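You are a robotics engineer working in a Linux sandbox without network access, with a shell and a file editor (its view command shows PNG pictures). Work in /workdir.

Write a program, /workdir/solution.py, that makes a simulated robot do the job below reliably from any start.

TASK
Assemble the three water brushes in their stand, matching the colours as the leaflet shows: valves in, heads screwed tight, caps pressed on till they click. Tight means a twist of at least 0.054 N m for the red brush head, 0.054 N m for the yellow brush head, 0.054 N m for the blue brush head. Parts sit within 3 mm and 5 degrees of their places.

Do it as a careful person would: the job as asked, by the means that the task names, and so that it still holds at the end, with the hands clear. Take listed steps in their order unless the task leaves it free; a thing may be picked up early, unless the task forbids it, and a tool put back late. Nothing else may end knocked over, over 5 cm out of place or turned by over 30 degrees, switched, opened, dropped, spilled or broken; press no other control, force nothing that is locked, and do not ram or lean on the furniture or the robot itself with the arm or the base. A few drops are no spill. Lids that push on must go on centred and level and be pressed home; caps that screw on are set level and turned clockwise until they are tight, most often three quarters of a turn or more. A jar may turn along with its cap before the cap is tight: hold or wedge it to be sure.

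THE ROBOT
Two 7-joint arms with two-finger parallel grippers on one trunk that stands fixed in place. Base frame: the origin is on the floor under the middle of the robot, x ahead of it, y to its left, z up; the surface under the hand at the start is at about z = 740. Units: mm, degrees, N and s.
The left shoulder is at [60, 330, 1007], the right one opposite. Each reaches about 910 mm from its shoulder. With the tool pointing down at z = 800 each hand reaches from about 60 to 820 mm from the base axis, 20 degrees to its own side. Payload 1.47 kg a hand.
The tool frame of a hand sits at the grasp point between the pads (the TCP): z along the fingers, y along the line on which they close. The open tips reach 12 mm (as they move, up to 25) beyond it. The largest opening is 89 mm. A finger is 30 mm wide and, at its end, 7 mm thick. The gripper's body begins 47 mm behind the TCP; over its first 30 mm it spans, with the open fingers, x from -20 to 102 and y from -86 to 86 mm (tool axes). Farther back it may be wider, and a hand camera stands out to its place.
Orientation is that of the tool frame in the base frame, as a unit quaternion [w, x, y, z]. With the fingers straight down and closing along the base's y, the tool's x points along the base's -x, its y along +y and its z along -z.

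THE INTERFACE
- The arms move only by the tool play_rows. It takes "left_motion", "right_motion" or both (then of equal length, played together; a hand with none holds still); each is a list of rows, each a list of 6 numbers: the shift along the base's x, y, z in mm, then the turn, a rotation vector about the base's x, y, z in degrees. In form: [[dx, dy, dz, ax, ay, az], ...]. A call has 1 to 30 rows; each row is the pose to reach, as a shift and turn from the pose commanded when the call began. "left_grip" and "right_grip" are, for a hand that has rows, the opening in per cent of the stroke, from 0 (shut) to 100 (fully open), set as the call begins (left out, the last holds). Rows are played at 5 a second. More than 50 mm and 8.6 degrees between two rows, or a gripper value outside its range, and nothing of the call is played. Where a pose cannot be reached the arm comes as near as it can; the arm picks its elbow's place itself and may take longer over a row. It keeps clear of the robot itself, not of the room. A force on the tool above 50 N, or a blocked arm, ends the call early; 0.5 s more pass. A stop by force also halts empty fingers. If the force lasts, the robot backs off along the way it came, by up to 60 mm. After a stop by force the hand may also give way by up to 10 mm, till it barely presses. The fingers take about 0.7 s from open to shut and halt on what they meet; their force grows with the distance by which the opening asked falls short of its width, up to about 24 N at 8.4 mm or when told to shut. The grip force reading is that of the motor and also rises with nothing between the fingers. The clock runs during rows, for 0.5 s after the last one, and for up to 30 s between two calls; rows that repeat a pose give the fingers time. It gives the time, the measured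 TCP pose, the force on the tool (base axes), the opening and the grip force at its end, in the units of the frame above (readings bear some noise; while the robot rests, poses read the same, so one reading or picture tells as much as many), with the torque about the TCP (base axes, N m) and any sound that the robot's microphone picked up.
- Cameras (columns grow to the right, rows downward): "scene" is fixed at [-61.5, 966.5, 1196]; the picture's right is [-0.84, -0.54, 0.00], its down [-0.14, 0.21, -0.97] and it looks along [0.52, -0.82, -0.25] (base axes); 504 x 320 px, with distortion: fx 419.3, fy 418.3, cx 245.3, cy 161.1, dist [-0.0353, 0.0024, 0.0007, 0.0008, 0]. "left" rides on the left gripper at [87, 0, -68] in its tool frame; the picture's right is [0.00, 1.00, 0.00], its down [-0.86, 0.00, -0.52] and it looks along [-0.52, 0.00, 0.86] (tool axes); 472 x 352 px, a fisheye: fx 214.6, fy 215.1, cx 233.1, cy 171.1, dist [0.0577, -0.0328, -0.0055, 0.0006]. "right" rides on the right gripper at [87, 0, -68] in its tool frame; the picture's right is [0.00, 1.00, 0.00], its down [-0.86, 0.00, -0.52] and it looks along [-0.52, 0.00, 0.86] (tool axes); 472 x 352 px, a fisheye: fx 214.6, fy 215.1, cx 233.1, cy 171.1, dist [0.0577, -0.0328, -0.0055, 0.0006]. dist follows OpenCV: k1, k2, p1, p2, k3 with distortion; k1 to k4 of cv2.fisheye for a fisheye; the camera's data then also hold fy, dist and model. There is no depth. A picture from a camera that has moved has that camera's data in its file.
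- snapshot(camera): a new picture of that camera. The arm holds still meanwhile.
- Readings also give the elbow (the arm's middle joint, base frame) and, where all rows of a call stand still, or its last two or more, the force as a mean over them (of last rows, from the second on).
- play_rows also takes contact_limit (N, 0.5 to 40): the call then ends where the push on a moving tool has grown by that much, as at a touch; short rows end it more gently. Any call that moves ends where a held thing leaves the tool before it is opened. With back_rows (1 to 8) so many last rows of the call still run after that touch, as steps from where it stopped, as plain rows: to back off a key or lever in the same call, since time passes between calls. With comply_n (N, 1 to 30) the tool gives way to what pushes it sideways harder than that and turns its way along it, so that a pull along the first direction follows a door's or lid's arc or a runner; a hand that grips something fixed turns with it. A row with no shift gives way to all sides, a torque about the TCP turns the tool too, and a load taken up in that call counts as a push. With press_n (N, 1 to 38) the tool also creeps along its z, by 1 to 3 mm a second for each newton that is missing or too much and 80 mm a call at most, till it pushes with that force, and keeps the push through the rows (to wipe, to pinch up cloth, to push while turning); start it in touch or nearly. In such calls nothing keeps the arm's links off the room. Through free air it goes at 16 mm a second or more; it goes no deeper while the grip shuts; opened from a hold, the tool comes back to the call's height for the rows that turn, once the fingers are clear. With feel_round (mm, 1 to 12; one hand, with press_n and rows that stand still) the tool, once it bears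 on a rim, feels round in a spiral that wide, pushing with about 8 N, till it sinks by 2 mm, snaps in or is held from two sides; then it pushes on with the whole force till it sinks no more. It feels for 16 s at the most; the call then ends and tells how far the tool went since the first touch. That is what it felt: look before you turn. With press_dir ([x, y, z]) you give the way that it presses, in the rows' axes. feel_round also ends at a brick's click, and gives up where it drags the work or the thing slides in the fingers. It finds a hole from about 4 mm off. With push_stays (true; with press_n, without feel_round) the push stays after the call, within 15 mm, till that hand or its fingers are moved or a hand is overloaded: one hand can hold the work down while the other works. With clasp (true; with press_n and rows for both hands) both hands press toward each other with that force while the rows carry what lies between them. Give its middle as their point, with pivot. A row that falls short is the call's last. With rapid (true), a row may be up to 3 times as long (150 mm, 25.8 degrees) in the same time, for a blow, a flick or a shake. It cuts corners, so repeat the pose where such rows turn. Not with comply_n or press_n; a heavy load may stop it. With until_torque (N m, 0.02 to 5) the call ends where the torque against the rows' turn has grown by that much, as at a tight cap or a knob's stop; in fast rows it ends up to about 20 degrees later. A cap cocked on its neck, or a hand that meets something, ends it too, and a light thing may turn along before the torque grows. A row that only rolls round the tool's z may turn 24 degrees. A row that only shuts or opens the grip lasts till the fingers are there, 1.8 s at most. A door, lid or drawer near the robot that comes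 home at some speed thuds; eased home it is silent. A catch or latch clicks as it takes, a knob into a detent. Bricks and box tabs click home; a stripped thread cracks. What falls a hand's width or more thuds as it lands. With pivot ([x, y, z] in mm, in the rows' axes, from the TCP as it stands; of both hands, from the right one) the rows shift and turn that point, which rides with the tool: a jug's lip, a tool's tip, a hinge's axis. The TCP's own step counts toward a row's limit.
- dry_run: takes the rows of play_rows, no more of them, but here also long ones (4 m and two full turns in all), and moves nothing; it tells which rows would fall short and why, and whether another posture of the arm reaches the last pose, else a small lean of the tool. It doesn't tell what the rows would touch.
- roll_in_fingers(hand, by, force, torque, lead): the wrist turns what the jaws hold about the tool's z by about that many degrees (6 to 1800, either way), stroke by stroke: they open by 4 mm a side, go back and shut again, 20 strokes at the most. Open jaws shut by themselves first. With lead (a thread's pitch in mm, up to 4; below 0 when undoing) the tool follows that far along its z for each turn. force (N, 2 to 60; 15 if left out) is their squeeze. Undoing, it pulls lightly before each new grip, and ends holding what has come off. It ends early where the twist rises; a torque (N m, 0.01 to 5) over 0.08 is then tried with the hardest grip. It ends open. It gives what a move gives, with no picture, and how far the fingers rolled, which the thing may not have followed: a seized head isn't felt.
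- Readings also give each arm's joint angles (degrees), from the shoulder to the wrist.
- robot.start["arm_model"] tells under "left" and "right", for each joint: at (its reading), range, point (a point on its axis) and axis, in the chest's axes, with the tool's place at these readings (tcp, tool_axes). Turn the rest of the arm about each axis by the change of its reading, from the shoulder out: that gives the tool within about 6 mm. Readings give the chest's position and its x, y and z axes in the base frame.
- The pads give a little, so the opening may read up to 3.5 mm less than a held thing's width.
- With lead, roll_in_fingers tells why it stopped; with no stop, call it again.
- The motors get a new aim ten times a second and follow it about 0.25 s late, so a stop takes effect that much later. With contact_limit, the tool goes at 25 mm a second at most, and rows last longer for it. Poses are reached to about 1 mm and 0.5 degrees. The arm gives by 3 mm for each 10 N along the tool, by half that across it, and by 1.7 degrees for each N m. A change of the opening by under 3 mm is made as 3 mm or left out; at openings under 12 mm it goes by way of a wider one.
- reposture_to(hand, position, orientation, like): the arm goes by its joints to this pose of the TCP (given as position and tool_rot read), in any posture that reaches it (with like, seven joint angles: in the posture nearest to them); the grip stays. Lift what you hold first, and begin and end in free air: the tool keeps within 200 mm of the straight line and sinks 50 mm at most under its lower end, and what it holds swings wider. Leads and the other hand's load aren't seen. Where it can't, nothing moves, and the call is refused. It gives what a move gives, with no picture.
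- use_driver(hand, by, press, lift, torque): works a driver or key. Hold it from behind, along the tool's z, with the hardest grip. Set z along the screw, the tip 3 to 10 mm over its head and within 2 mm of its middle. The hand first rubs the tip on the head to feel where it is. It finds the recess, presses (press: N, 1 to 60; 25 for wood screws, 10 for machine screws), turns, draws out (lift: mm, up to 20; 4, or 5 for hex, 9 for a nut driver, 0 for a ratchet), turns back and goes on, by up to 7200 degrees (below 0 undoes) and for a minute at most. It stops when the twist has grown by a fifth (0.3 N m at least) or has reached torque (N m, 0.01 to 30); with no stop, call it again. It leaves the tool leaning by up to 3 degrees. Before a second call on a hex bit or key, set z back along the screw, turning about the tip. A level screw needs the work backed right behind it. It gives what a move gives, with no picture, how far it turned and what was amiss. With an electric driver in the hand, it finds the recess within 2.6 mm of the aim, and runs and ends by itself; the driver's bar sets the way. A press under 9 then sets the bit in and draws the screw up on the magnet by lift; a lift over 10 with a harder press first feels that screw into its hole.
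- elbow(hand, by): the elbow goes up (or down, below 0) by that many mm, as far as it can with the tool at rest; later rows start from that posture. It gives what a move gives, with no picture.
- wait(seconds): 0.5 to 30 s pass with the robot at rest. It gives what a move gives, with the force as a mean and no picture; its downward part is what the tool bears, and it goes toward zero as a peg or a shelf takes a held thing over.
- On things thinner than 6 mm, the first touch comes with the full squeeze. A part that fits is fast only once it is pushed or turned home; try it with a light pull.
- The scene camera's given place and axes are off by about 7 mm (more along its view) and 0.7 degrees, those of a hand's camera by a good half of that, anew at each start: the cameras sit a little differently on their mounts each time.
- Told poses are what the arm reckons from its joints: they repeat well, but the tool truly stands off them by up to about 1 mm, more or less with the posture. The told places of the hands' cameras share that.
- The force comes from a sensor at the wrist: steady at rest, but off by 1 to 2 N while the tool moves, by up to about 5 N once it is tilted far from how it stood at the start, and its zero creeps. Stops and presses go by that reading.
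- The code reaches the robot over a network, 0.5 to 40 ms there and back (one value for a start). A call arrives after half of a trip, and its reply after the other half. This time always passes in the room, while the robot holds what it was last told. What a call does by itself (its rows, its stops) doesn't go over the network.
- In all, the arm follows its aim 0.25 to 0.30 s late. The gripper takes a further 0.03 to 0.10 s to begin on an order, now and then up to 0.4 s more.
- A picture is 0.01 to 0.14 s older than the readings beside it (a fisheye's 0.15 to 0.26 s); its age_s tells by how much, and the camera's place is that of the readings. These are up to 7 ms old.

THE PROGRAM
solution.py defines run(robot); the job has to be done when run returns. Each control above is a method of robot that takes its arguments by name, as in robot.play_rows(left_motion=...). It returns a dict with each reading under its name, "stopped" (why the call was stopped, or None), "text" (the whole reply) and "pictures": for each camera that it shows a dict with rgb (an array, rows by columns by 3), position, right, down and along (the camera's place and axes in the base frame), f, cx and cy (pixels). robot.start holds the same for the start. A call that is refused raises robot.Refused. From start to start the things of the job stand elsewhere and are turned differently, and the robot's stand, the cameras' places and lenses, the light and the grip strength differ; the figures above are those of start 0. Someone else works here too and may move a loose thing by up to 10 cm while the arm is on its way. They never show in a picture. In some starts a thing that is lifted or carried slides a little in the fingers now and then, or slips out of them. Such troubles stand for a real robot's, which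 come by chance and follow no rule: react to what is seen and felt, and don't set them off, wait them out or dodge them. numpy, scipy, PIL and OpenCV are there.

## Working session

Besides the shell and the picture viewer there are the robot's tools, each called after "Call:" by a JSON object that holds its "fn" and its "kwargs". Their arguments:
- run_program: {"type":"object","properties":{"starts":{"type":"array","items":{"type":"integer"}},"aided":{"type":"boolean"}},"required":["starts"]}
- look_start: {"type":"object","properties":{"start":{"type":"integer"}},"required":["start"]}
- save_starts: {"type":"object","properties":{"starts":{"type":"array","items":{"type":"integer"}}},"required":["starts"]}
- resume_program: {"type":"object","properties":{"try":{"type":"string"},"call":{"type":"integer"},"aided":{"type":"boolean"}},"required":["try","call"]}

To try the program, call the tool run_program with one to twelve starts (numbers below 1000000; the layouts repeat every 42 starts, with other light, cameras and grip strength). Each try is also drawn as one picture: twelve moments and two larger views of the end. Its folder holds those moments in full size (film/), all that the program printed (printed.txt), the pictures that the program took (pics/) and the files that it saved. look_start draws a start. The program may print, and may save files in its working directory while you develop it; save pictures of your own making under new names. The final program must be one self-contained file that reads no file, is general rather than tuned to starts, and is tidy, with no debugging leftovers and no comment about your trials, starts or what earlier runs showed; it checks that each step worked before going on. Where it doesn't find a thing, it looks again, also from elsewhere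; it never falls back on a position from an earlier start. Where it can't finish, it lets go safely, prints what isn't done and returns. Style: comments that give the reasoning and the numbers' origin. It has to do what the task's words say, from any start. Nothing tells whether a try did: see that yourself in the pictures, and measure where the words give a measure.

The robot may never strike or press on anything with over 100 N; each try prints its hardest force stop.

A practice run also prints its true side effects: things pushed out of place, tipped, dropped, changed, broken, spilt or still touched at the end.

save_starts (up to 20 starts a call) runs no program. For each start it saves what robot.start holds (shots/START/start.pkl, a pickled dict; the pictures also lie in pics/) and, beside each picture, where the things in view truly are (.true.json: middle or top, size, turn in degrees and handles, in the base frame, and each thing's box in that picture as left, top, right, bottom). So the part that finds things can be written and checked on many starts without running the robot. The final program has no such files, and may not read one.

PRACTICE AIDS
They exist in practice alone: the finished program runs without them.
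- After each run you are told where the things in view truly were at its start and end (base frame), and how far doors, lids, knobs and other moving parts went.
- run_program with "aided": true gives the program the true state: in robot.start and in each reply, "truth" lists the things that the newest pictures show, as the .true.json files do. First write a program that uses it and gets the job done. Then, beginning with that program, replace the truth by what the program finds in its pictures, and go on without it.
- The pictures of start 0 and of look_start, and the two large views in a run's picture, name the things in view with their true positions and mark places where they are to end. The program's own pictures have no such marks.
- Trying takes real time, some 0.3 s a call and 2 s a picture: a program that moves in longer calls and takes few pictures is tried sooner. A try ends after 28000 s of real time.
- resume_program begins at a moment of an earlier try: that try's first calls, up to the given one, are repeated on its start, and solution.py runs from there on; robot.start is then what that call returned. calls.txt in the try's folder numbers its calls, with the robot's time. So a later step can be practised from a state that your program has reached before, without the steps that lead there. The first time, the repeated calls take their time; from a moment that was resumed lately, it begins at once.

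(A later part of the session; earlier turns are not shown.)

```bash
cd /workdir && cat src/h_parts.py src/i_plan.py
```

```text
# ---------------------------------------------------------------- finding the parts

# The stretches of each part that show its colour, as (from, to, radius).
SHOWN = {"barrel": [(0, 90, 9.5), (90, 102, 6.5)], "valve": [(0, 10, 3.6), (10, 21, 5.7)],
         "head": [(0, 27, 10)], "cap": [(0, 49, 9.5)]}
LYING_HEIGHT = {"barrel": 7.5, "valve": 5.7, "head": 10.0, "cap": 9.6}


def material_of(kind, colour):
    return "black" if kind == "valve" else colour


def likeness(kind, colour, middles, axes, views):
    """For many poses at once: how well the part's colour fills its shape, and stops at its sides and at both ends."""
    stretches, total, weight = SHOWN[kind], 0.0, 1e-6
    for view in views:
        scale = view.scale(middles[0])
        margin, ray = max(2.5, 1.8 / scale), unit(middles - view.pose.p)
        side = unit(np.cross(axes, ray) + 1e-6)
        along, end_on = np.cross(ray, side), (axes * ray).sum(axis=1)[:, None, None]
        (bottom, _, low), (_, top, high) = stretches[0], stretches[-1]
        # Probes as (along the axis, to the side, past an end's face as it is seen, and a plain margin past that).
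        wall = 0.7 * (kind == "head")   # neither end of a head has its colour, so its probes keep to the near wall
        groups = [[(z, k * r, wall * r, 0) for a, b, r in stretches for z in np.linspace(a + 2, b - 2, (b - a) // 8 + 2) for k in (-0.6, 0, 0.6)],
                  [(z, k * (r + margin), 0, 0) for a, b, r in stretches for z in np.linspace(a + 3, b - 3, (b - a) // 8 + 2) for k in (-1, 1)],
                  [(bottom, k * low, -low, -margin) for k in (-0.5, 0, 0.5)], [(top, k * high, high, margin) for k in (-0.5, 0, 0.5)]]
        means, seen = [], []
        for group in groups:
            z, out, face, past = np.array(group).T[:, None, :, None]
            past = past + face * (np.abs(end_on) if means else end_on)
            pixels = view.project(middles[:, None] + (z - MIDDLE[kind]) * axes[:, None] + out * side[:, None] + past * along[:, None])
            free = sample(view.map("free"), pixels)
            means.append((sample(view.map(material_of(kind, colour)), pixels) * free).sum(axis=1) / (free.sum(axis=1) + 1e-6))
            seen.append(free.mean(axis=1))
        share = np.mean(seen, axis=0) ** 4 * scale ** 2
        total = total + share * (means[0] - 0.5 * means[1] - 0.3 * means[2] - 0.3 * means[3])
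        weight = weight + share
    return total / (weight + 0.02)


def lay(kind, middle, axis):
    """The pose of a part with its x level."""
    R = frame(axis, np.cross(Z, axis) + 1e-6 * Y)
    return Pose(middle - MIDDLE[kind] * R[:, 2], R)


def gap_under(kind, middles, axes, supports):
    """For many poses at once: how far the part is over the table or the nearest support."""
    down = (axes * axes[:, 2:] - Z)[:, None]
    z, radius = np.array([(z, min(r, LYING_HEIGHT[kind])) for a, b, r in SHOWN[kind] for z in np.linspace(a, b, (b - a) // 6 + 1)]).T
    underside = (middles[:, None] + (z - MIDDLE[kind])[:, None] * axes[:, None] + radius[:, None] * down).reshape(-1, 3)
    gaps = np.min([underside[:, 2] - TABLE] + [solid.distance(underside) for solid in supports], axis=0)
    return gaps.reshape(len(middles), -1).min(axis=1)


def unrest(kind, middles, axes, supports):
    """A penalty for poses that float, sink into their support, or lean: nearly all parts lie flat or stand."""
    gap = gap_under(kind, middles, axes, supports)
    return 0.02 * np.clip(gap - 1, 0, 10) + 0.05 * np.maximum(-gap - 1, 0) + 0.2 * np.abs(axes[:, 2]) * np.linalg.norm(axes[:, :2], axis=1)


def search(world, kind, colour, point, views, spread):
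    """The likeliest pose near a point, lying, leaning or standing, as (likeness, middle, axis)."""
    supports = near(world.supports(), point, SHOWN[kind][-1][1] / 2 + spread + 10)
    ways = [heading(yaw) for yaw in range(0, 180 if kind in ("head", "cap") else 360, 20)]
    poses = [(point + [x, y, z], way) for x, y in grid(*[np.linspace(-spread, spread, 4)] * 2) for z in (-9, 0, 9) for way in ways + [Z]]
    middles, axes = np.array(poses).transpose(1, 0, 2)
    rng, size = np.random.default_rng(0), np.array([[spread / 3, spread / 3, 3.5], [0.2, 0.2, 0.2]])
    for round_ in range(6):   # each round scatters new poses round the best ones, less widely than the last
        scores = likeness(kind, colour, middles, axes, views) - unrest(kind, middles, axes, supports)
        order = np.argsort(-scores)[:10]
        best = scores[order[0]], middles[order[0]], axes[order[0]]
        if best[0] < 0.15 + 0.05 * round_:
            break
        noise = rng.normal(size=(2, 160, 3)) * size[:, None]
        noise[:, :10], noise[1, 80:, 2] = 0, 0
        middles, axes = np.tile(middles[order], (16, 1)) + noise[0], unit(np.tile(axes[order], (16, 1)) + noise[1])
        size *= 0.68
    return best


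def closed_end(cap, views):
    """Above 0 if the cap's top looks like its closed end, which has an opaque band of fuller colour than the tube."""
    votes = 0.0
    for view in views:
        facing = frame(cap.pose.axis, view.pose.p - cap.middle)
        points = np.array([[cap.pose(z * Z) + 9.5 * facing @ heading(around) for around in (-50, -30, -10, 10, 30, 50)]
                           for z in (LENGTH["cap"] - 2.2, LENGTH["cap"] - 8, 2.2, 8)])
        rgb = view.at("rgb", points)
        fullness = np.log(np.ptp(rgb, axis=2) + 5)
        if view.at("free", points).min() > 0.99:
            side_on = np.linalg.norm(np.cross(cap.pose.axis, unit(view.pose.p - cap.middle)))
            votes += np.median(fullness[0] - fullness[1] - fullness[2] + fullness[3]) * (side_on * view.scale(cap.middle)) ** 2
    return votes


def nose_end(head, views, solids):
    """Above 0 if the head's top looks like its nose: the end that faces a camera is white there, or else a dark bore."""
    votes = 0.0
    for view in views:
        toward = unit(view.pose.p - head.middle)
        facing, end_on = frame(head.pose.axis, toward), toward @ head.pose.axis
        face = head.middle + np.sign(end_on) * MIDDLE["head"] * head.pose.axis + np.outer([-3, 0, 3], facing[:, 1])
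        wall = np.array([head.middle + 10 * facing @ heading(around) for around in (-45, -20, 20, 45)])
        if shows(view, np.vstack([face, wall]), solids).all():
            whiter = np.log((np.median(view.at("rgb", face).min(axis=1)) + 5) / (np.median(view.at("rgb", wall).min(axis=1)) + 5))
            pixels = 10 * abs(end_on) * view.scale(head.middle)   # half the face's width, as it is seen
            votes += np.sign(end_on) * np.clip(whiter - 0.25, -0.4, 0.4) * ramp(pixels, 2, 8)
    return votes


def trace(part, views, solids=()):
    """The part moved onto its edges, and their support. One that nearly lies flat or stands straight does so exactly."""
    kind, pivot = part.kind, MIDDLE[part.kind] * Z
    pose, _ = fit(part.pieces(), part.pose, views, [3, 2, 3, 7, 10, 3], pivot, max(3.0, 4 * views[0].scale(part.middle)), solids)
    slant, nearly = angle(pose.axis, Z), 14 if kind == "valve" else 5
    slack = [2, 2, 2, 5, 5, 3]
    if abs(slant - 90) < nearly:
        pose, slack = lay(kind, pose(pivot), pose.axis * [1, 1, 0]), [2, 2, 2, 0, 5, 0]
    elif abs(slant - 90) > 90 - nearly:
        pose, slack = lay(kind, pose(pivot), Z * np.sign(pose.axis[2])), [2, 2, 2, 0, 0, 0]
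    pose, support = fit(part.pieces(), pose, views, slack, pivot, 2.5, solids)
    return part.at(pose), support


def identify(kind, colour, middle, axis, views, solids=()):
    """Fits the part both ways round, and returns the better one with its edges' support."""
    options, ways = [], [axis, -axis]
    if kind == "valve":   # so stubby that its colour says little about its slant
        level = unit(axis * [1, 1, 0] + 1e-6 * X)
        ways = [level * sign * np.cos(slant) + Z * np.sin(slant) for sign in (1, -1) for slant in (-0.7, 0, 0.7)]
        ways = [Z] + [way for way in ways if abs(way @ axis) > 0.6]
    for way in ways:
        shift = (way - axis) * (MIDDLE[kind] - SHOWN[kind][-1][1] / 2)
        part, support = trace(Part(kind, colour, lay(kind, middle + shift, way)), views, solids)
        if kind == "cap":
            hint = closed_end(part, views)
        elif kind == "head":
            hint = nose_end(part, views, solids) + fit(part.pieces()[1:], part.pose, views, [0.5, 0.5, 1, 3, 3, 0], MIDDLE[kind] * Z, 2, solids)[1]
        else:
            hint = 0.5 * likeness(kind, colour, part.middle[None], part.pose.axis[None], views)[0]
        slanted = abs(part.pose.axis[2]) * np.linalg.norm(part.pose.axis[:2])
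        options.append((support + hint - 0.3 * slanted, support, part))
    _, support, part = max(options, key=lambda option: option[0])
    return part, support


def could_lie_at(world, points):
    """False for the leaflet's print, for points inside the stand, and for those in the air beside it."""
    on_leaflet = world.leaflet.local(points)
    behind_leaflet = (np.abs(on_leaflet[..., 0]) < LEAFLET_SIZE[0] / 2) & (on_leaflet[..., 2] < 0)
    over_stand = (np.abs(world.stand.local(points) - STAND_OFFSET * Y)[..., :2] < STAND_SIZE[:2] / 2).all(axis=-1)
    return ~behind_leaflet & (over_stand == (points[..., 2] > STAND_TOP))


def overlap(part, other):
    cores = part.pose(np.outer(np.linspace(3, SHOWN[part.kind][-1][1] - 3, 8), Z))
    return min(solid.distance(cores).min() for solid in other.solids()) < 1


def nearest_views(world, views, point, count):
    """The nearest views that have the point in sight."""
    views = [view for view in views if shows(view, point[None], world.fixtures())[0]]
    return sorted(views, key=lambda view: -view.scale(point))[:count]


def doubt(world, point):
    """Counts against places that have misled before, and against the folds and shadows of other things."""
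    return 0.4 * sum(np.linalg.norm(point - place) < 12 for place in world.mistaken) + 0.2 * (point[2] > STAND_TOP) \
        + 0.25 * bool(near(world.clutter, point, 20))


def find_parts(world, views, wanted):
    """Looks over the table and the stand's top for the wanted (kind, colour) pairs; the best matches get their
    places first."""
    plans, options = [Plan(views, z) for z in (TABLE + 7, BOARD_TOP + 9, BOARD_TOP + 18, STAND_TOP + 8)], []
    for kind, colour in dict.fromkeys(wanted):
        disc, apart, most = (("black", 4, 10), 14, 16) if kind == "valve" else ((colour, 7, 18), 22, 9)
        # The views agree on a spot only in the plan at its own height.
        scores = np.array([plan.spots(*disc) * could_lie_at(world, plan.points) for plan in plans])
        heights = np.array([plan.points[0, 0, 2] for plan in plans])[scores.argmax(axis=0)]
        peaks = plans[0].peaks(scores.max(axis=0), apart, 0.15, 40, heights)
        peaks.sort(key=lambda peak: doubt(world, peak[1]) - peak[0])
        sights = [(point, nearest_views(world, views, point, 3)) for _, point in peaks[:most]]
        guesses = [(*search(world, kind, colour, point, best, 24 if kind == "barrel" else 9), best) for point, best in sights if best]
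        parts = []
        for score, middle, axis, best in sorted(guesses, key=lambda guess: doubt(world, guess[1]) - guess[0]):
            if score > 0.35 and len(parts) < wanted.count((kind, colour)) + 3 and could_lie_at(world, middle) \
                    and all(np.linalg.norm(middle - part.middle) > 7 for part in parts):
                part, support = identify(kind, colour, middle, axis, best, world.fixtures())
                parts.append(part)
                options.append((score + 0.5 * support - doubt(world, middle), part))
    found, missing = [], list(wanted)
    for score, part in sorted(options, key=lambda option: -option[0]):
        if (part.kind, part.colour) in missing and not any(overlap(part, other) or overlap(other, part) for other in found):
            missing.remove((part.kind, part.colour))
            found.append(part)
    return found


# ---------------------------------------------------------------- choosing how to hold a part

WIDTH = {"barrel": 20.0, "valve": 11.4, "head": 20.0, "cap": 19.0}
# The stretch of each part's axis that the pads may bear on, and the length of it that makes a good hold.
BEARING = {"barrel": (52, 87, 18), "valve": (10, 19, 8), "head": (0, 26, 16), "cap": (12, 47, 16)}
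PAD_LENGTH = 32.0
# A short part that lies along a wall can still be pinched aslant or by its ends, if only to be moved.
SKEWS = {"valve": (30, -30, 60, -60, 90), "cap": (90,)}
# Heights of a part's foot over its seat: where it meets the brush or the stand, and where it is let go.
ENTRY = {"barrel": 28.0, "valve": 10.0, "head": 24.0, "cap": 36.0}
REST = {"barrel": 0.0, "valve": 0.0, "head": 6.0, "cap": 0.0}


def tool_on_part(kind, pitch, side, out, along):
    """The tool in a part's axes, with the hand on the part's +y side. Pitch is 0 for a hand that comes along the
    axis from the top, and 90 for one square to it. Side 1 has the camera toward the top. The fingertips' middle is
    so far out from the axis and along it."""
    fingers = turn(X, -pitch) @ -Z
    return Pose(out * Y + along * Z - tip_depth(WIDTH[kind]) * fingers, frame(fingers, side * (turn(X, -pitch) @ -Y)))


def rooms(points, shifts, solids, table=True):
    """The least gap of the points to the solids and the table, for each of many shifts."""
    moved = (points + shifts[:, None]).reshape(-1, 3)
    gaps = [moved[:, 2] - (TABLE if table else 0)] + [solid.distance(moved) for solid in solids]
    return np.min(gaps, axis=0).reshape(len(shifts), -1).min(axis=1)


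@functools.lru_cache(maxsize=None)
def holds(kind, pitch, to_put):
    """The ways that the pads can bear on a part at a pitch, as rows of (out, along, merit). They must reach past its
    axis, or they squeeze it out; a hold that is to put the part in must keep them off what the part goes into."""
    first, last, enough = BEARING[kind]
    table = grid([0], np.arange(-9, 7.1, 0.75 if pitch else 3), np.arange(first - 10, last + 13, 1 if kind == "valve" else 2))
    tool = tool_on_part(kind, pitch, 1, 0, 0)
    x, _, z = tool.local(np.outer(np.arange(first + 0.5, last), Z) - table[:, None]).transpose(2, 0, 1)
    back = tip_depth(WIDTH[kind]) - z
    inside = np.minimum(np.minimum(FINGER_HALF_WIDTH - np.abs(x), PAD_LENGTH - back) + 3, back)
    bearing = ramp(inside, 0, 3).sum(axis=1) / enough
    merit = np.minimum(bearing, 1) + 0.015 * np.minimum(inside.max(axis=1), 7) - 0.008 * np.abs(x.mean(axis=1))
    usable = bearing > 0.4
    if to_put:
        world = World()
        world.stand, world.slots = Pose(STAND_TOP * Z, np.eye(3)), {"red": 0.0}
        world.built["red"], world.fast = KINDS[:KINDS.index(kind)], {("head", "red")}
        fingers = (world.seat(kind, "red") @ tool)(finger_balls(WIDTH[kind])[:, :3]) + Z * REST[kind]
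        merit -= 0.2 * (rooms(fingers, table, world.solids()) < 1)
        usable &= rooms(fingers + Z * (3 if kind == "valve" else 0), table, world.solids()) > 1   # a valve is pressed home later
    return np.column_stack([table[:, 1:], merit])[usable]


class Grasp:
    """A tool pose on a part, the part in tool axes, the opening to come down with, and how good all that is."""

    def __init__(self, tool, held, opening, merit):
        self.tool, self.held, self.opening, self.merit = tool, held, opening, merit


def best_hold(table, pose, tool, width, opening, solids):
    """Of the holds at one pitch and roll, the best that leaves the fingers 1.2 mm of room, as (merit, out, along)."""
    fingers = tool(np.vstack([finger_balls(opening), finger_balls(width)])[:, :3])
    tips = fingers.reshape(2, -1, 14, 3)[[0, 1], :, [2, 0]].reshape(-1, 3)   # outer edges when open, inner when shut
    # The tips' edges alone sift out most holds; the rest are tried with the whole fingers and the tips' way down.
    for points in (tips, np.vstack([fingers] + [tips + Z * up for up in (7, 14, 21)])):
        room = rooms(points, table[:, :2] @ pose.R[:, 1:].T, solids)
        merits = table[:, 2] + 0.07 * np.minimum(room, 3)
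        order = [i for i in np.argsort(-merits) if room[i] >= 1.2][:14]
        if not order:
            return None
        best, table = (merits[order[0]], *table[order[0], :2]), table[order]
    return best


def pinched(part, roll, skew):
    """What the pads close on, as (kind, pose, width). Aslant, that is a stub across the part's middle, as long as a
    valve's body and as thick as the part is that way."""
    if not skew:
        return part.kind, part.pose.nudged([0, 0, 0, 0, 0, roll]), WIDTH[part.kind]
    stub = lay("valve", part.pose(LENGTH[part.kind] / 2 * Z), heading(heading_of(part.pose.axis) + skew))
    across = stub.local(part.vertices())[:, 0]
    return "valve", stub.nudged([0, 0, 0, 0, 0, roll]), round(2 * np.abs(across).max())


def grasps(world, part, to_put=True):
    """Grasps that leave the fingers and the palm room, the best first."""
    solids = near(world.solids(skip=[part]), part.middle, 260)
    close = near(solids, part.middle, 40 + LENGTH[part.kind] / 2)
    standing = abs(part.pose.axis[2]) > 0.7
    rolls = (0, 180) if part.kind == "barrel" else range(0, 360, 15) if standing else (0, 12, -12, 22, -22, 32, -32)
    ways = list(itertools.product((0, 20, 35, 45, 60, 70, 80, 90) + (() if to_put else (105, 120, 135, 160, 180)), rolls, [0]))
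    if not (to_put or standing):
        ways += itertools.product((60, 80, 90, 105, 120), (0, 8, -8), SKEWS.get(part.kind, ()))
    found = []
    for (pitch, roll, skew), spare in itertools.product(ways, (9, 4)):
        kind, pose, width = pinched(part, roll, skew)
        tool, table = pose @ tool_on_part(kind, pitch, 1, 0, 0), holds(kind, pitch, to_put)
        hold = tool.axis[2] < -0.55 and len(table) and best_hold(table, pose, tool, width, width + spare, close)
        for side in (1, -1) if hold else ():
            grip = tool_on_part(kind, pitch, side, *hold[1:])
            room = clearance(placed(palm_balls(width + spare), pose @ grip), solids + part.solids())
            if room >= 4 and (pitch or side == 1):
                # A hand that is nearly upright at the table and slants down at the stand has most room in both
                # places; with its camera on the top's side, it looks down on what the part goes into.
                awkward = (0.004 * pitch if standing else 0.009 * abs(pitch - 70) + 0.005 * abs(roll)) \
                    + 0.25 * (side < 0 and to_put) + 0.2 * bool(skew) + 0.15 * (spare < 5) + 0.02 * max(10 - room, 0)
                held = (pose @ grip).inverse() @ (part.pose if skew else pose)
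                found.append(Grasp(pose @ grip, part.at(held), width + spare, hold[0] - awkward))
    return sorted(found, key=lambda grasp: -grasp.merit)


def postures_along(hand, poses, opening, solids):
    """(cost, joints at the first pose) for poses that are passed in straight moves, or None."""
    palm = palm_balls(opening)
    found = all(map(hand.arm.may_reach, poses)) and clearance(placed(palm, poses[-1]), solids) >= 3 \
        and hand.posture(poses[-1], solids, need=3, tool_balls=palm)
    if found:
        cost, joints = found
        for pose in poses[-2::-1]:
            joints = hand.arm.solve(pose, joints, margin=10)
            if joints is None or hand.room(joints, solids, palm) < 3:
                return None
        return cost, joints
    return None


def approach(held, seat, aside):
    """The tool's poses for putting a part in: drawn back and aside, so that neither the fingers nor the part hide
    the place; risen from there; over the place; and home."""
    home = seat @ held.pose.inverse()
    over = home + Z * (ENTRY[held.kind] + 12)
    back = home + (home.R @ [0, 42 * aside, -50] + Z * {"barrel": 48, "valve": 30, "head": 35, "cap": 5}[held.kind])
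    return back, back + Z * max(over.p[2] - back.p[2], 0), over, home + Z * REST[held.kind]


def plan_put(hand, held, colour):
    """The joints to begin from, the seat's turn about its axis and the side to look from, or None. Only a barrel's
    turn is bound."""
    world, options = hand.cell.world, []
    others = world.solids(skip_brush=colour)
    balls = np.vstack([finger_balls(WIDTH[held.kind] + 12), palm_balls(WIDTH[held.kind] + 12)])
    laden = np.vstack([balls, held.balls()])
    for yaw, aside in grid((0, 180) if held.kind == "barrel" else range(0, 360, 15), (-1, 1)):
        seat = world.seat(held.kind, colour).nudged([0, 0, 0, 0, 0, yaw])
        back, risen, over, home = poses = approach(held, seat, aside)
        room = min(clearance(placed(balls, home), others), *(clearance(placed(laden, pose), others) for pose in (back, risen.toward(over, 0.5), over)))
        if room >= 4:
            hidden = any(solid.blocks(seat(ENTRY[held.kind] * Z)[None], back(CAMERA.p))[0] for solid in world.brush_solids(but=colour))
            awkward = angle(seat.R[:, 1], (hand.arm.points[0] - seat.p) * [1, 1, 0])
            options.append((awkward - 3 * min(room, 18) + 60 * hidden + hand.cell.whim(80), yaw, aside, poses))
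    reached = []
    for cost, yaw, aside, poses in sorted(options, key=lambda option: option[0])[:16]:
        found = len(reached) < 4 and postures_along(hand, poses, WIDTH[held.kind], world.solids())
        if found:
            reached.append((cost + 0.3 * (found[0] + hand.arm.strain(found[1])), found[1], yaw, aside))
    return min(reached, key=lambda option: option[0])[1:] if reached else None


HOVER = 55.0   # a part that is so far under the fingertips shows above them in the picture


def plan_pick(hand, part, colour=None):
    """The best grasp that the arm can make, and that can put the part into that colour's place if one is given,
    with the joints to hover over it. None if there is none."""
    world, can_put, options = hand.cell.world, {}, []
    solids = world.solids(skip=[part])
    rated = [(grasp.merit - hand.cell.whim(0.3), grasp) for grasp in grasps(world, part, colour is not None)]
    for merit, grasp in sorted(rated, key=lambda option: -option[0])[:60]:
        if options and merit < options[0][0]:
            break
        slant = tuple(grasp.held.pose.axis.round(2))
        if can_put.get(slant, True):
            found = postures_along(hand, [grasp.tool + HOVER * Z, grasp.tool], grasp.opening, solids)
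            if found and slant not in can_put:
                can_put[slant] = colour is None or plan_put(hand, grasp.held, colour) is not None
            if found and can_put[slant]:
                options.append((merit - 0.0004 * found[0], grasp, found[1]))
                options.sort(key=lambda option: -option[0])
                if len(options) == 4:
                    break
    return options[0][1:] if options else None


SHOVE = 40.0   # this far from a wall, the fingers fit round any part


def behind(part, way, R):
    """Poses with those axes from which shut fingers push a part that way, each with a cost. They are 2 mm behind it;
    best low down and squarely behind its middle, else off to a side, or so high that they pass over a board's edge."""
    fingers, across, heights = finger_balls(0)[:, :3] @ R.T, np.cross(Z, way), part.vertices()[:, 2]
    edge = fingers[fingers[:, 2] < fingers[:, 2].min() + 4]
    front = np.vstack([edge, fingers[::3], edge + 7 * Z, edge + 14 * Z])
    for aside, up in grid((0, 4, -4, 9, -9), (2, 11)):
        if abs(aside) < np.ptp(edge @ across) / 2 - 2 and up < np.ptp(heights) - 6:
            at = part.pose(LENGTH[part.kind] / 2 * Z) - edge.mean(axis=0) + aside * across
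            at[2] = max(heights.min(), TABLE) + up - edge[:, 2].min()
            places = at - np.outer(np.arange(8, LENGTH[part.kind] / 2 + 34, 2), way)
            clear = rooms(front, places, part.solids(), table=False) > 2
            yield Pose(places[clear.argmax()], R), 0.6 * abs(aside) + 0.4 * up


def plan_shove(hand, part):
    """A straight push that takes a part away from other things, and nearer if the hand can't stand upright over it
    (from 700 mm out), as (joints to hover with, first pose, the way), or None. On the way the part may slide along
    a wall, and loose parts may be pushed aside."""
    world, fingers = hand.cell.world, finger_balls(0)[::3, :3]
    body, out = part.vertices(), (part.middle - hand.arm.points[0]) * [1, 1, 0]
    close, fixed = (near(world.solids(skip), part.middle, LENGTH[part.kind] + 2 * SHOVE) for skip in ([part], world.loose))
    tall = [solid for solid in close if solid.pose.p[2] + solid.reach[2] > part.middle[2]]
    options = []
    for way in map(heading, heading_of(part.pose.axis) + np.arange(0, 360, 15)):
        path = np.outer(np.linspace(0, SHOVE, 8), way)
        if rooms(body + 3 * Z, path, fixed).min() < -2.5:
            continue
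        gain = min(rooms(body, path[-1:], tall, table=False)[0], 30) - 0.6 * max(np.linalg.norm(out + path[-1]) - 700, 0) \
            + 3 * min(rooms(body + 3 * Z, path, close).min(), 0)
        for lean, yaw in grid((0, 22, 35, 48), (0, 90)):
            R = turn(np.cross(unit(out), Z), lean) @ frame(-Z, heading(heading_of(way) + yaw))
            for first, cost in behind(part, way, R):
                if rooms(first(fingers), np.outer([0, 10, 20], Z), close).min() > 1 and rooms(first(fingers), path, fixed).min() > 1:
                    merit = gain - cost - 0.1 * lean - 4 * (yaw == 0) + 2 * min(rooms(first(fingers), path, close).min(), 0)
                    options += [(merit - hand.cell.whim(20), first.nudged([0, 0, 0, 0, 0, flip]), way) for flip in (0, 180)]
    solids = world.solids(skip=[part])
    for _, first, way in sorted(options, key=lambda option: -option[0]):
        found = postures_along(hand, [first + HOVER * Z, first, first + SHOVE * way], 0, solids)
        if found:
            return found[1], first, way
    return None
```

```bash
cd /workdir && cat src/j_survey.py src/k_pick.py src/l_put.py
```

```text
# ---------------------------------------------------------------- getting to know the table

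# Places of the camera (y toward the hand's own side), and how far the fingers lean forward there. The first three see
# that half of the table from three directions; the others look again, lower and from elsewhere.
SURVEY = [((470, 370, 1080), 40), ((470, 90, 1080), 40), ((680, 230, 1060), 32)]
SURVEY_AGAIN = [((330, 250, 1050), 30), ((560, 480, 1000), 35), ((600, 20, 1040), 30), ((730, 400, 1000), 35)]


def survey(hand, places=SURVEY):
    """Pictures of the table from high up, with the fingers shut so that they hide little."""
    hand.other.park()
    hand.grip(0)
    views = []
    for eye, lean in places:
        R = frame(turn(Y, -lean) @ -Z, X)
        try:
            hand.reach(Pose(np.array(eye) * [1, hand.side, 1] - R @ CAMERA.p, R))
            views.append(hand.picture())
        except Trouble as trouble:
            print(trouble)
    return views


def circle_stand(hand):
    """Pictures of the dots with the hand turned and tilted in turn; only that tells its camera's offset from theirs."""
    middle, views = hand.cell.world.stand([0, DOT_OFFSET / 2, 0]), []
    outward = heading_of(middle - hand.arm.points[0])
    for yaw, lean, height in ((0, 55, 75), (-115, 0, 60), (0, 0, 100), (115, 0, 60)):
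        # Leaning outward gives the arm more reach, and a higher place more room.
        for more, higher, share in grid((0, 20, 35), (0, 40), (1, 0.8)):
            R = turn(Z, outward) @ turn(Y, -max(lean, more)) @ turn(Z, yaw * share) @ frame(-Z, X)
            ray = R @ turn(Y, 13) @ CAMERA.axis
            eye = middle + ray * (height + higher + (R @ CAMERA.p)[2]) / ray[2]
            try:
                hand.reach(Pose(eye - R @ CAMERA.p, R))
            except Trouble:
                continue
            views.append(hand.picture())
            break
    return views


def seek_stand(hand, views=None):
    """Finds the stand in the given survey or a new one, else from other places. Returns the views that show it."""
    views = views or survey(hand)
    if not find_stand(hand.cell.world, views):
        views = survey(hand, SURVEY_AGAIN)
        if not find_stand(hand.cell.world, views):
            raise Trouble("the stand isn't found")
    return views


def explore(cell):
    """Finds the fixtures, measures both cameras' mounts on the stand's dots, and then finds the parts."""
    world, views = cell.world, []
    for hand in cell.hands.values():
        own = survey(hand)
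        hand.white = table_colour(own)
        world.leaflet = world.leaflet or find_leaflet(own)
        for _ in range(3):
            own = seek_stand(hand, own)
            if calibrate(hand, own, circle_stand(hand)):
                break
            own = survey(hand)
        views += own
    world.leaflet = find_leaflet(views)
    take_stock(cell, views)


def take_stock(cell, views=None):
    """Finds everything loose anew. Where that has not helped before, it also looks from other places."""
    world = cell.world
    if views is None:
        places = SURVEY + (SURVEY_AGAIN if cell.setbacks > 1 else [])
        views = [view for hand in cell.hands.values() for view in survey(hand, places)]
        find_stand(world, views)
    views = [view.without_stand() for view in views]
    wanted = [(kind, None if kind == "valve" else colour) for kind in KINDS for colour in COLOURS if kind not in world.built[colour]]
    world.boards = find_boards(views)
    world.clutter = find_clutter(world, views)
    world.loose = find_parts(world, views, wanted)
    world.clutter = find_clutter(world, views)   # a huddle of parts may have passed for clutter


# ---------------------------------------------------------------- picking a part up

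class Gone(Trouble):
    """The part isn't where it was thought to be."""


def eyes_round(world, part, headings, elevations, distance=135.0):
    """Camera places round a part; those with no other thing in the line of sight come first."""
    eyes = [part.middle + distance * (heading(yaw) * np.cos(up) + Z * np.sin(up)) for up in np.radians(elevations) for yaw in headings]
    marks = part.pose(np.outer([0, SHOWN[part.kind][-1][1]], Z)) + 3 * Z
    others = near(world.solids(skip=[part]), part.middle, distance)
    return sorted(eyes, key=lambda eye: any(solid.blocks(marks, eye).any() for solid in others))


def stubby(part):
    """Such a part has no length to show from straight above."""
    return part.kind == "valve" or abs(part.pose.axis[2]) > 0.7


def examine(hand, part):
    """Looks at a part from above and then from the side, along it if it lies: that shows which way round it is.
    Puts it and its neighbours right in the world."""
    world, kind = hand.cell.world, part.kind
    hand.other.park()
    hand.grip(0)
    expected, toward_arm = part.middle, heading_of(hand.arm.points[0] - part.middle)
    last_resort = eyes_round(world, part, toward_arm + np.array([0, 25, -25]), [55, 42], 170.0)   # for a far part
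    eyes = eyes_round(world, part, toward_arm + np.array([180, 90, -90, 0]), [60] if stubby(part) else [85, 70])
    world.mistaken.append(expected)   # till the pictures bear it out
    views = [hand.look(expected, eyes + last_resort)]
    score, middle, axis = search(world, kind, part.colour, expected, views, 12)
    if score > 0.4:
        part.pose = lay(kind, middle, axis)
    if stubby(part):
        headings = heading_of(views[0].pose.p - part.middle) + np.array([90, -90, 135, -135])
    else:
        headings = heading_of(part.pose.axis) + np.array([0, 180, 25, -25, 155, 205])
    last_resort = [eye for eye in last_resort if np.linalg.norm(eye - views[0].pose.p) > 50]
    views.append(hand.look(part.middle, eyes_round(world, part, headings, [48, 62]) + last_resort))
    # One picture alone may have misled, so the search also begins anew where the part was expected.
    guesses = [search(world, kind, part.colour, point, views, spread) for point, spread in ((part.middle, 6), (expected, 12))]
    score, middle, axis = max(guesses, key=lambda guess: guess[0])
    seen, support = identify(kind, part.colour, middle, axis, views, world.fixtures())
    if score < 0.4 or support < (0.57 if kind == "valve" else 0.4):   # black on light shows better than clear plastic
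        raise Gone(f"the {part} isn't where it seemed to be")
    world.mistaken.pop()
    sunk = -gap_under(kind, seen.middle[None], seen.pose.axis[None], world.supports())[0]
    part.pose = seen.pose + Z * max(sunk - 0.5, 0)   # its shadow can draw the outline down
    for other in world.loose:
        if other is not part and near(other.solids(), part.middle, 35 + LENGTH[kind] / 2):
            seen, support = identify(other.kind, other.colour, other.middle, other.pose.axis, views, world.fixtures())
            if support > 0.5:
                other.pose = seen.pose


def holding(hand):
    """Empty fingers shut all the way."""
    return hand.held is not None and hand.opening > 3


def holding_square(hand):
    """The pads give a little, and a round part that sits at their very edge reads narrower still."""
    return -3.5 < hand.opening - WIDTH[hand.held.kind] < 2.5


def check_hold(hand):
    if not holding(hand):
        name, hand.held = hand.held, None
        raise Gone(f"the {name} isn't between the fingers")


def come_down(hand, part, tool, joints):
    """Hovers, makes sure that the part is still there, and lowers the fingers to a pose by it, feeling for obstacles."""
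    hand.go(joints, tool + HOVER * Z)
    view = hand.picture()
    if fit(part.pieces(), part.pose, [view], [1, 1, 1, 1, 1, 0], MIDDLE[part.kind] * Z, 3.0, hand.cell.world.fixtures())[1] < 0.3 \
            and shows(view, part.vertices(), []).mean() > 0.5:
        raise Gone(f"the {part} has moved")
    high = tool + Z * (LENGTH[part.kind] * abs(part.pose.axis[2]) + 18)
    touched = hand.glide(high, contact_limit=4) or hand.glide(tool, step=2.0, contact_limit=3)
    if touched and hand.pose.p[2] > tool.p[2] + 1.5:
        hand.glide(tool + HOVER * Z)
        raise Trouble(f"the fingers met something on their way down to the {part}")
    if touched:   # moving them while they touch a board would drag it along
        hand.glide(hand.aim + Z * 1.2)


def shove(hand, part):
    """Pushes a part to where there is more room round it. Tells if this hand could."""
    hand.other.park()
    plan = plan_shove(hand, part)
    if plan:
        joints, first, way = plan
        hand.grip(0)
        come_down(hand, part, first, joints)
        hand.glide(hand.aim + SHOVE * way, step=2.0, contact_limit=4)
        part.pose += (hand.pose.p - first.p) * [1, 1, 0]
        hand.glide(hand.aim - 4 * way)
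        hand.glide(hand.aim + HOVER * Z)
    return plan is not None


def pick(hand, part, grasp, joints):
    """Grips a part and lifts it."""
    world = hand.cell.world
    hand.grip(grasp.opening)
    come_down(hand, part, grasp.tool, joints)
    hand.grip(0)
    world.loose.remove(part)
    hand.held = part.at(grasp.held.pose + (hand.pose.local(part.middle) - grasp.held.middle) * [1, 0, 1])
    hand.glide(hand.aim + 15 * Z, step=5.0)
    hand.glide(grasp.tool + (HOVER + 15) * Z)
    check_hold(hand)


def lay_down(hand):
    """Sets the held part down by feel on a free patch of the table: lying, unless the hand would be too level for
    that. Returns the part as it lies there."""
    world, held = hand.cell.world, hand.held
    solids, fingers = world.solids(), held.pose.R[2]
    spots = grid(range(380, 701, 40), range(-400, 401, 40), [TABLE])
    room = np.min([solid.distance(spots) for solid in solids], axis=0)
    spots = spots[np.argsort(np.linalg.norm(spots - [420, 180 * hand.side, TABLE], axis=1) - 8 * np.minimum(room, 90))]
    for spot, yaw in itertools.product(spots[:8], (180, 135, 225, 90, 270, 0)):
        if abs(fingers[2]) < 0.85:
            pose = lay(held.kind, spot + Z * LYING_HEIGHT[held.kind], heading(yaw))
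        else:
            pose = Pose(spot + Z * LENGTH[held.kind] * (fingers[2] > 0), frame(-Z * np.sign(fingers[2]), heading(yaw)))
        tool = pose @ held.pose.inverse()
        found = postures_along(hand, [tool + HOVER * Z, tool + 5 * Z], hand.opening + 9, solids)
        if found:
            hand.go(found[1], tool + HOVER * Z)
            if not hand.glide(tool + 15 * Z, contact_limit=3):
                hand.glide(tool - 6 * Z, step=1.5, contact_limit=2)
            check_hold(hand)
            hand.grip(hand.opening + 9)
            hand.held = None
            world.loose.append(held.at(pose))
            hand.glide(hand.aim + 20 * Z, step=5.0)
            hand.glide(tool + (HOVER + 15) * Z)
            return world.loose[-1]
    raise Trouble(f"there is no room to lay the {held} down")


# ---------------------------------------------------------------- putting a part in

class StandMoved(Trouble):
    """The stand isn't where it was thought to be."""


class Amiss(Trouble):
    """The top part of a brush is missing or sits wrongly."""

    def __init__(self, what, colour):
        super().__init__(what)
        self.colour = colour


def brush_pieces(world, colour):
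    """What shows of a brush as far as it is built, in its barrel's axes."""
    kinds, base = world.built[colour], world.seat("barrel", colour).inverse()
    pieces = Part("barrel", colour, None).pieces()["head" in kinds:]   # a head covers the neck
    if kinds[-1] == "barrel":
        return pieces + [(ring(BORE_RADIUS, LENGTH["barrel"]), "dark")]
    lift = REST["head"] if kinds[-1] == "head" and ("head", colour) not in world.fast else 0
    for kind, shown in {"valve": [("valve", slice(1, 3))], "head": [("head", slice(3))], "cap": [("head", slice(1)), ("cap", slice(1))]}[kinds[-1]]:
        part = Part(kind, colour, base @ world.seat(kind, colour) + Z * lift)
        pieces += [(part.pose(vertices), material) for vertices, material in part.pieces()[shown]]
    return pieces


def sight_brush(world, colour, views):
    """The pose of a barrel in its socket, where it can lean by 2 degrees. The stand may have crept a little; if
    neither it nor the brush shows where it should, it was moved."""
    stand, stand_support = fit(stand_marks(world), world.stand, views, [3, 3, 0, 0, 0, 2], reach=8, solids=world.brush_solids())
    if stand_support > 0.6:
        world.stand = stand
    barrel = world.seat("barrel", colour)
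    if world.built[colour]:
        leaning = [barrel.nudged([0, 0, 0, x, y, 0]) for x, y in grid((0, -1.5, 1.5), (0, -1.5, 1.5))]
        seen, support = best_fit(brush_pieces(world, colour), leaning, views, [0.7, 0.7, 0.5, 1.5, 1.5, 1], SOCKET_DEPTH / 2 * Z,
                                 4.0, world.fixtures() + world.brush_solids(but=colour))
        if support > 0.4:
            return seen
    if stand_support > 0.6:
        return barrel
    raise StandMoved("the stand isn't where it was")


def check_top(world, colour, barrel, view):
    """Before it is covered, the last part put in must show where it belongs. A valve in its seat has an edge along 0.8
    of its outline or more, one that lies across the neck along 0.6; of a clear barrel, far less may show."""
    kind = world.built[colour][-1] if world.built[colour] else None
    if kind in ("barrel", "valve"):
        pose = barrel + barrel.axis * (world.seat(kind, colour).p[2] - barrel.p[2])
        pieces, solids = Part(kind, colour, pose).pieces()[kind == "valve":], world.fixtures() + world.brush_solids(but=colour)
        if shows(view, pose(outline(pieces, pose, view)[0]), solids).mean() > 0.5 \
                and fit(pieces, pose, [view], [0.7, 0.7, 0.5, 0, 0, 0], reach=2.5, solids=solids)[1] < (0.7 if kind == "valve" else 0.15):
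            raise Amiss(f"the {kind} of the {colour} brush doesn't show as it should", colour)


def sight_held(held, view):
    """The part as it sits in the fingers now. It can slide between the pads and swing about their line, no more."""
    pivot = held.pose.local(tip_depth(view.opening) * Z)[2] * Z
    pose, _ = fit(held.pieces(), view.tool @ held.pose, [view], [0.1, 1, 1, 2, 0.1, 0], pivot, 4.0)
    return held.at(view.tool.inverse() @ pose)


# Where to try, across the pads and along them. The chamfers catch 1.5 mm; a swing between the pads is hard to see, and
# puts the foot farther off, most of all a long barrel's.
FEELERS = [(0, 0), (0, 1.5), (0, -1.5), (0, 3), (0, -3), (1.5, 0), (-1.5, 0), (0, 4.5), (0, -4.5),
           (1.7, 1.7), (-1.7, -1.7), (-1.7, 1.7), (1.7, -1.7)]


def feel_in(hand, home, kind):
    """Lowers the part by feel. Where it stands on a rim, it is lifted and tried again a little to the side.
    Tells if it went in."""
    depth = ENTRY[kind] - REST[kind]
    height = depth + 3
    for across, along in FEELERS:
        place = home + home.R @ hand.held.pose.R @ [across, along * (1.4 if kind == "barrel" else 1), 0]
        hand.glide(place + Z * height, contact_limit=4)
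        stopped = hand.glide(place - 5 * Z, step=1.4, contact_limit=3)
        if not stopped or "blocked" in stopped:   # there is nothing under the part, or something under the arm
            return False
        if 1.5 < hand.pose.p[2] - home.p[2] < depth - 4 and holding(hand):   # it is past the rim, and only rubs
            hand.glide(place - 2 * Z, step=1.4, contact_limit=6)
        short = hand.pose.p[2] - home.p[2]
        if short < 0.55 * depth or not holding(hand):
            return True
        height = short + 4
        hand.glide(hand.aim + 4 * Z)
    return False


def take_aim(hand, colour, yaw, aside, views):
    """Takes one more picture, and gives the poses for putting the held part in as the pictures now have it."""
    world, kind = hand.cell.world, hand.held.kind
    views.append(hand.picture())
    barrel = sight_brush(world, colour, views)
    if len(views) == 1:
        check_top(world, colour, barrel, views[0])
    seat = world.seat(kind, colour).nudged([0, 0, 0, 0, 0, yaw])
    seat.p[:2] = barrel(Z * (seat.p[2] + ENTRY[kind] / 2 - barrel.p[2]))[:2]
    return approach(hand.held, seat, aside)


def put(hand, colour):
    """Carries the held part to its place in that colour's socket, sets it in and lets go."""
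    world, kind, views = hand.cell.world, hand.held.kind, []
    found = plan_put(hand, hand.held, colour)
    if found is None:
        raise Trouble(f"the {hand.name} hand can't put the {hand.held} in as it holds it")
    joints, yaw, aside = found
    hand.go(joints, approach(hand.held, world.seat(kind, colour).nudged([0, 0, 0, 0, 0, yaw]), aside)[0])
    check_hold(hand)
    _, risen, over, _ = take_aim(hand, colour, yaw, aside, views)
    if (hand.glide(risen, contact_limit=5) or hand.glide(over, contact_limit=5)) and holding(hand):
        hand.glide(risen + 20 * Z)
        raise StandMoved(f"the {hand.held} met something on its way over the stand")
    _, _, over, home = take_aim(hand, colour, yaw, aside, views)
    # A part that slips out here may well drop in; pressing or screwing it will tell.
    if holding(hand) and not feel_in(hand, home, kind) and holding(hand):
        hand.glide(over + 10 * Z)
        raise Trouble(f"the {hand.held} doesn't go in")
    hand.grip(WIDTH[kind] + 12)
    hand.held = None
    world.built[colour].append(kind)
    hand.glide(hand.aim + (-25 * home.axis * [1, 1, 0] + 12 * Z), step=10.0)
    hand.glide(over + (-45 * home.axis + 25 * Z))
```

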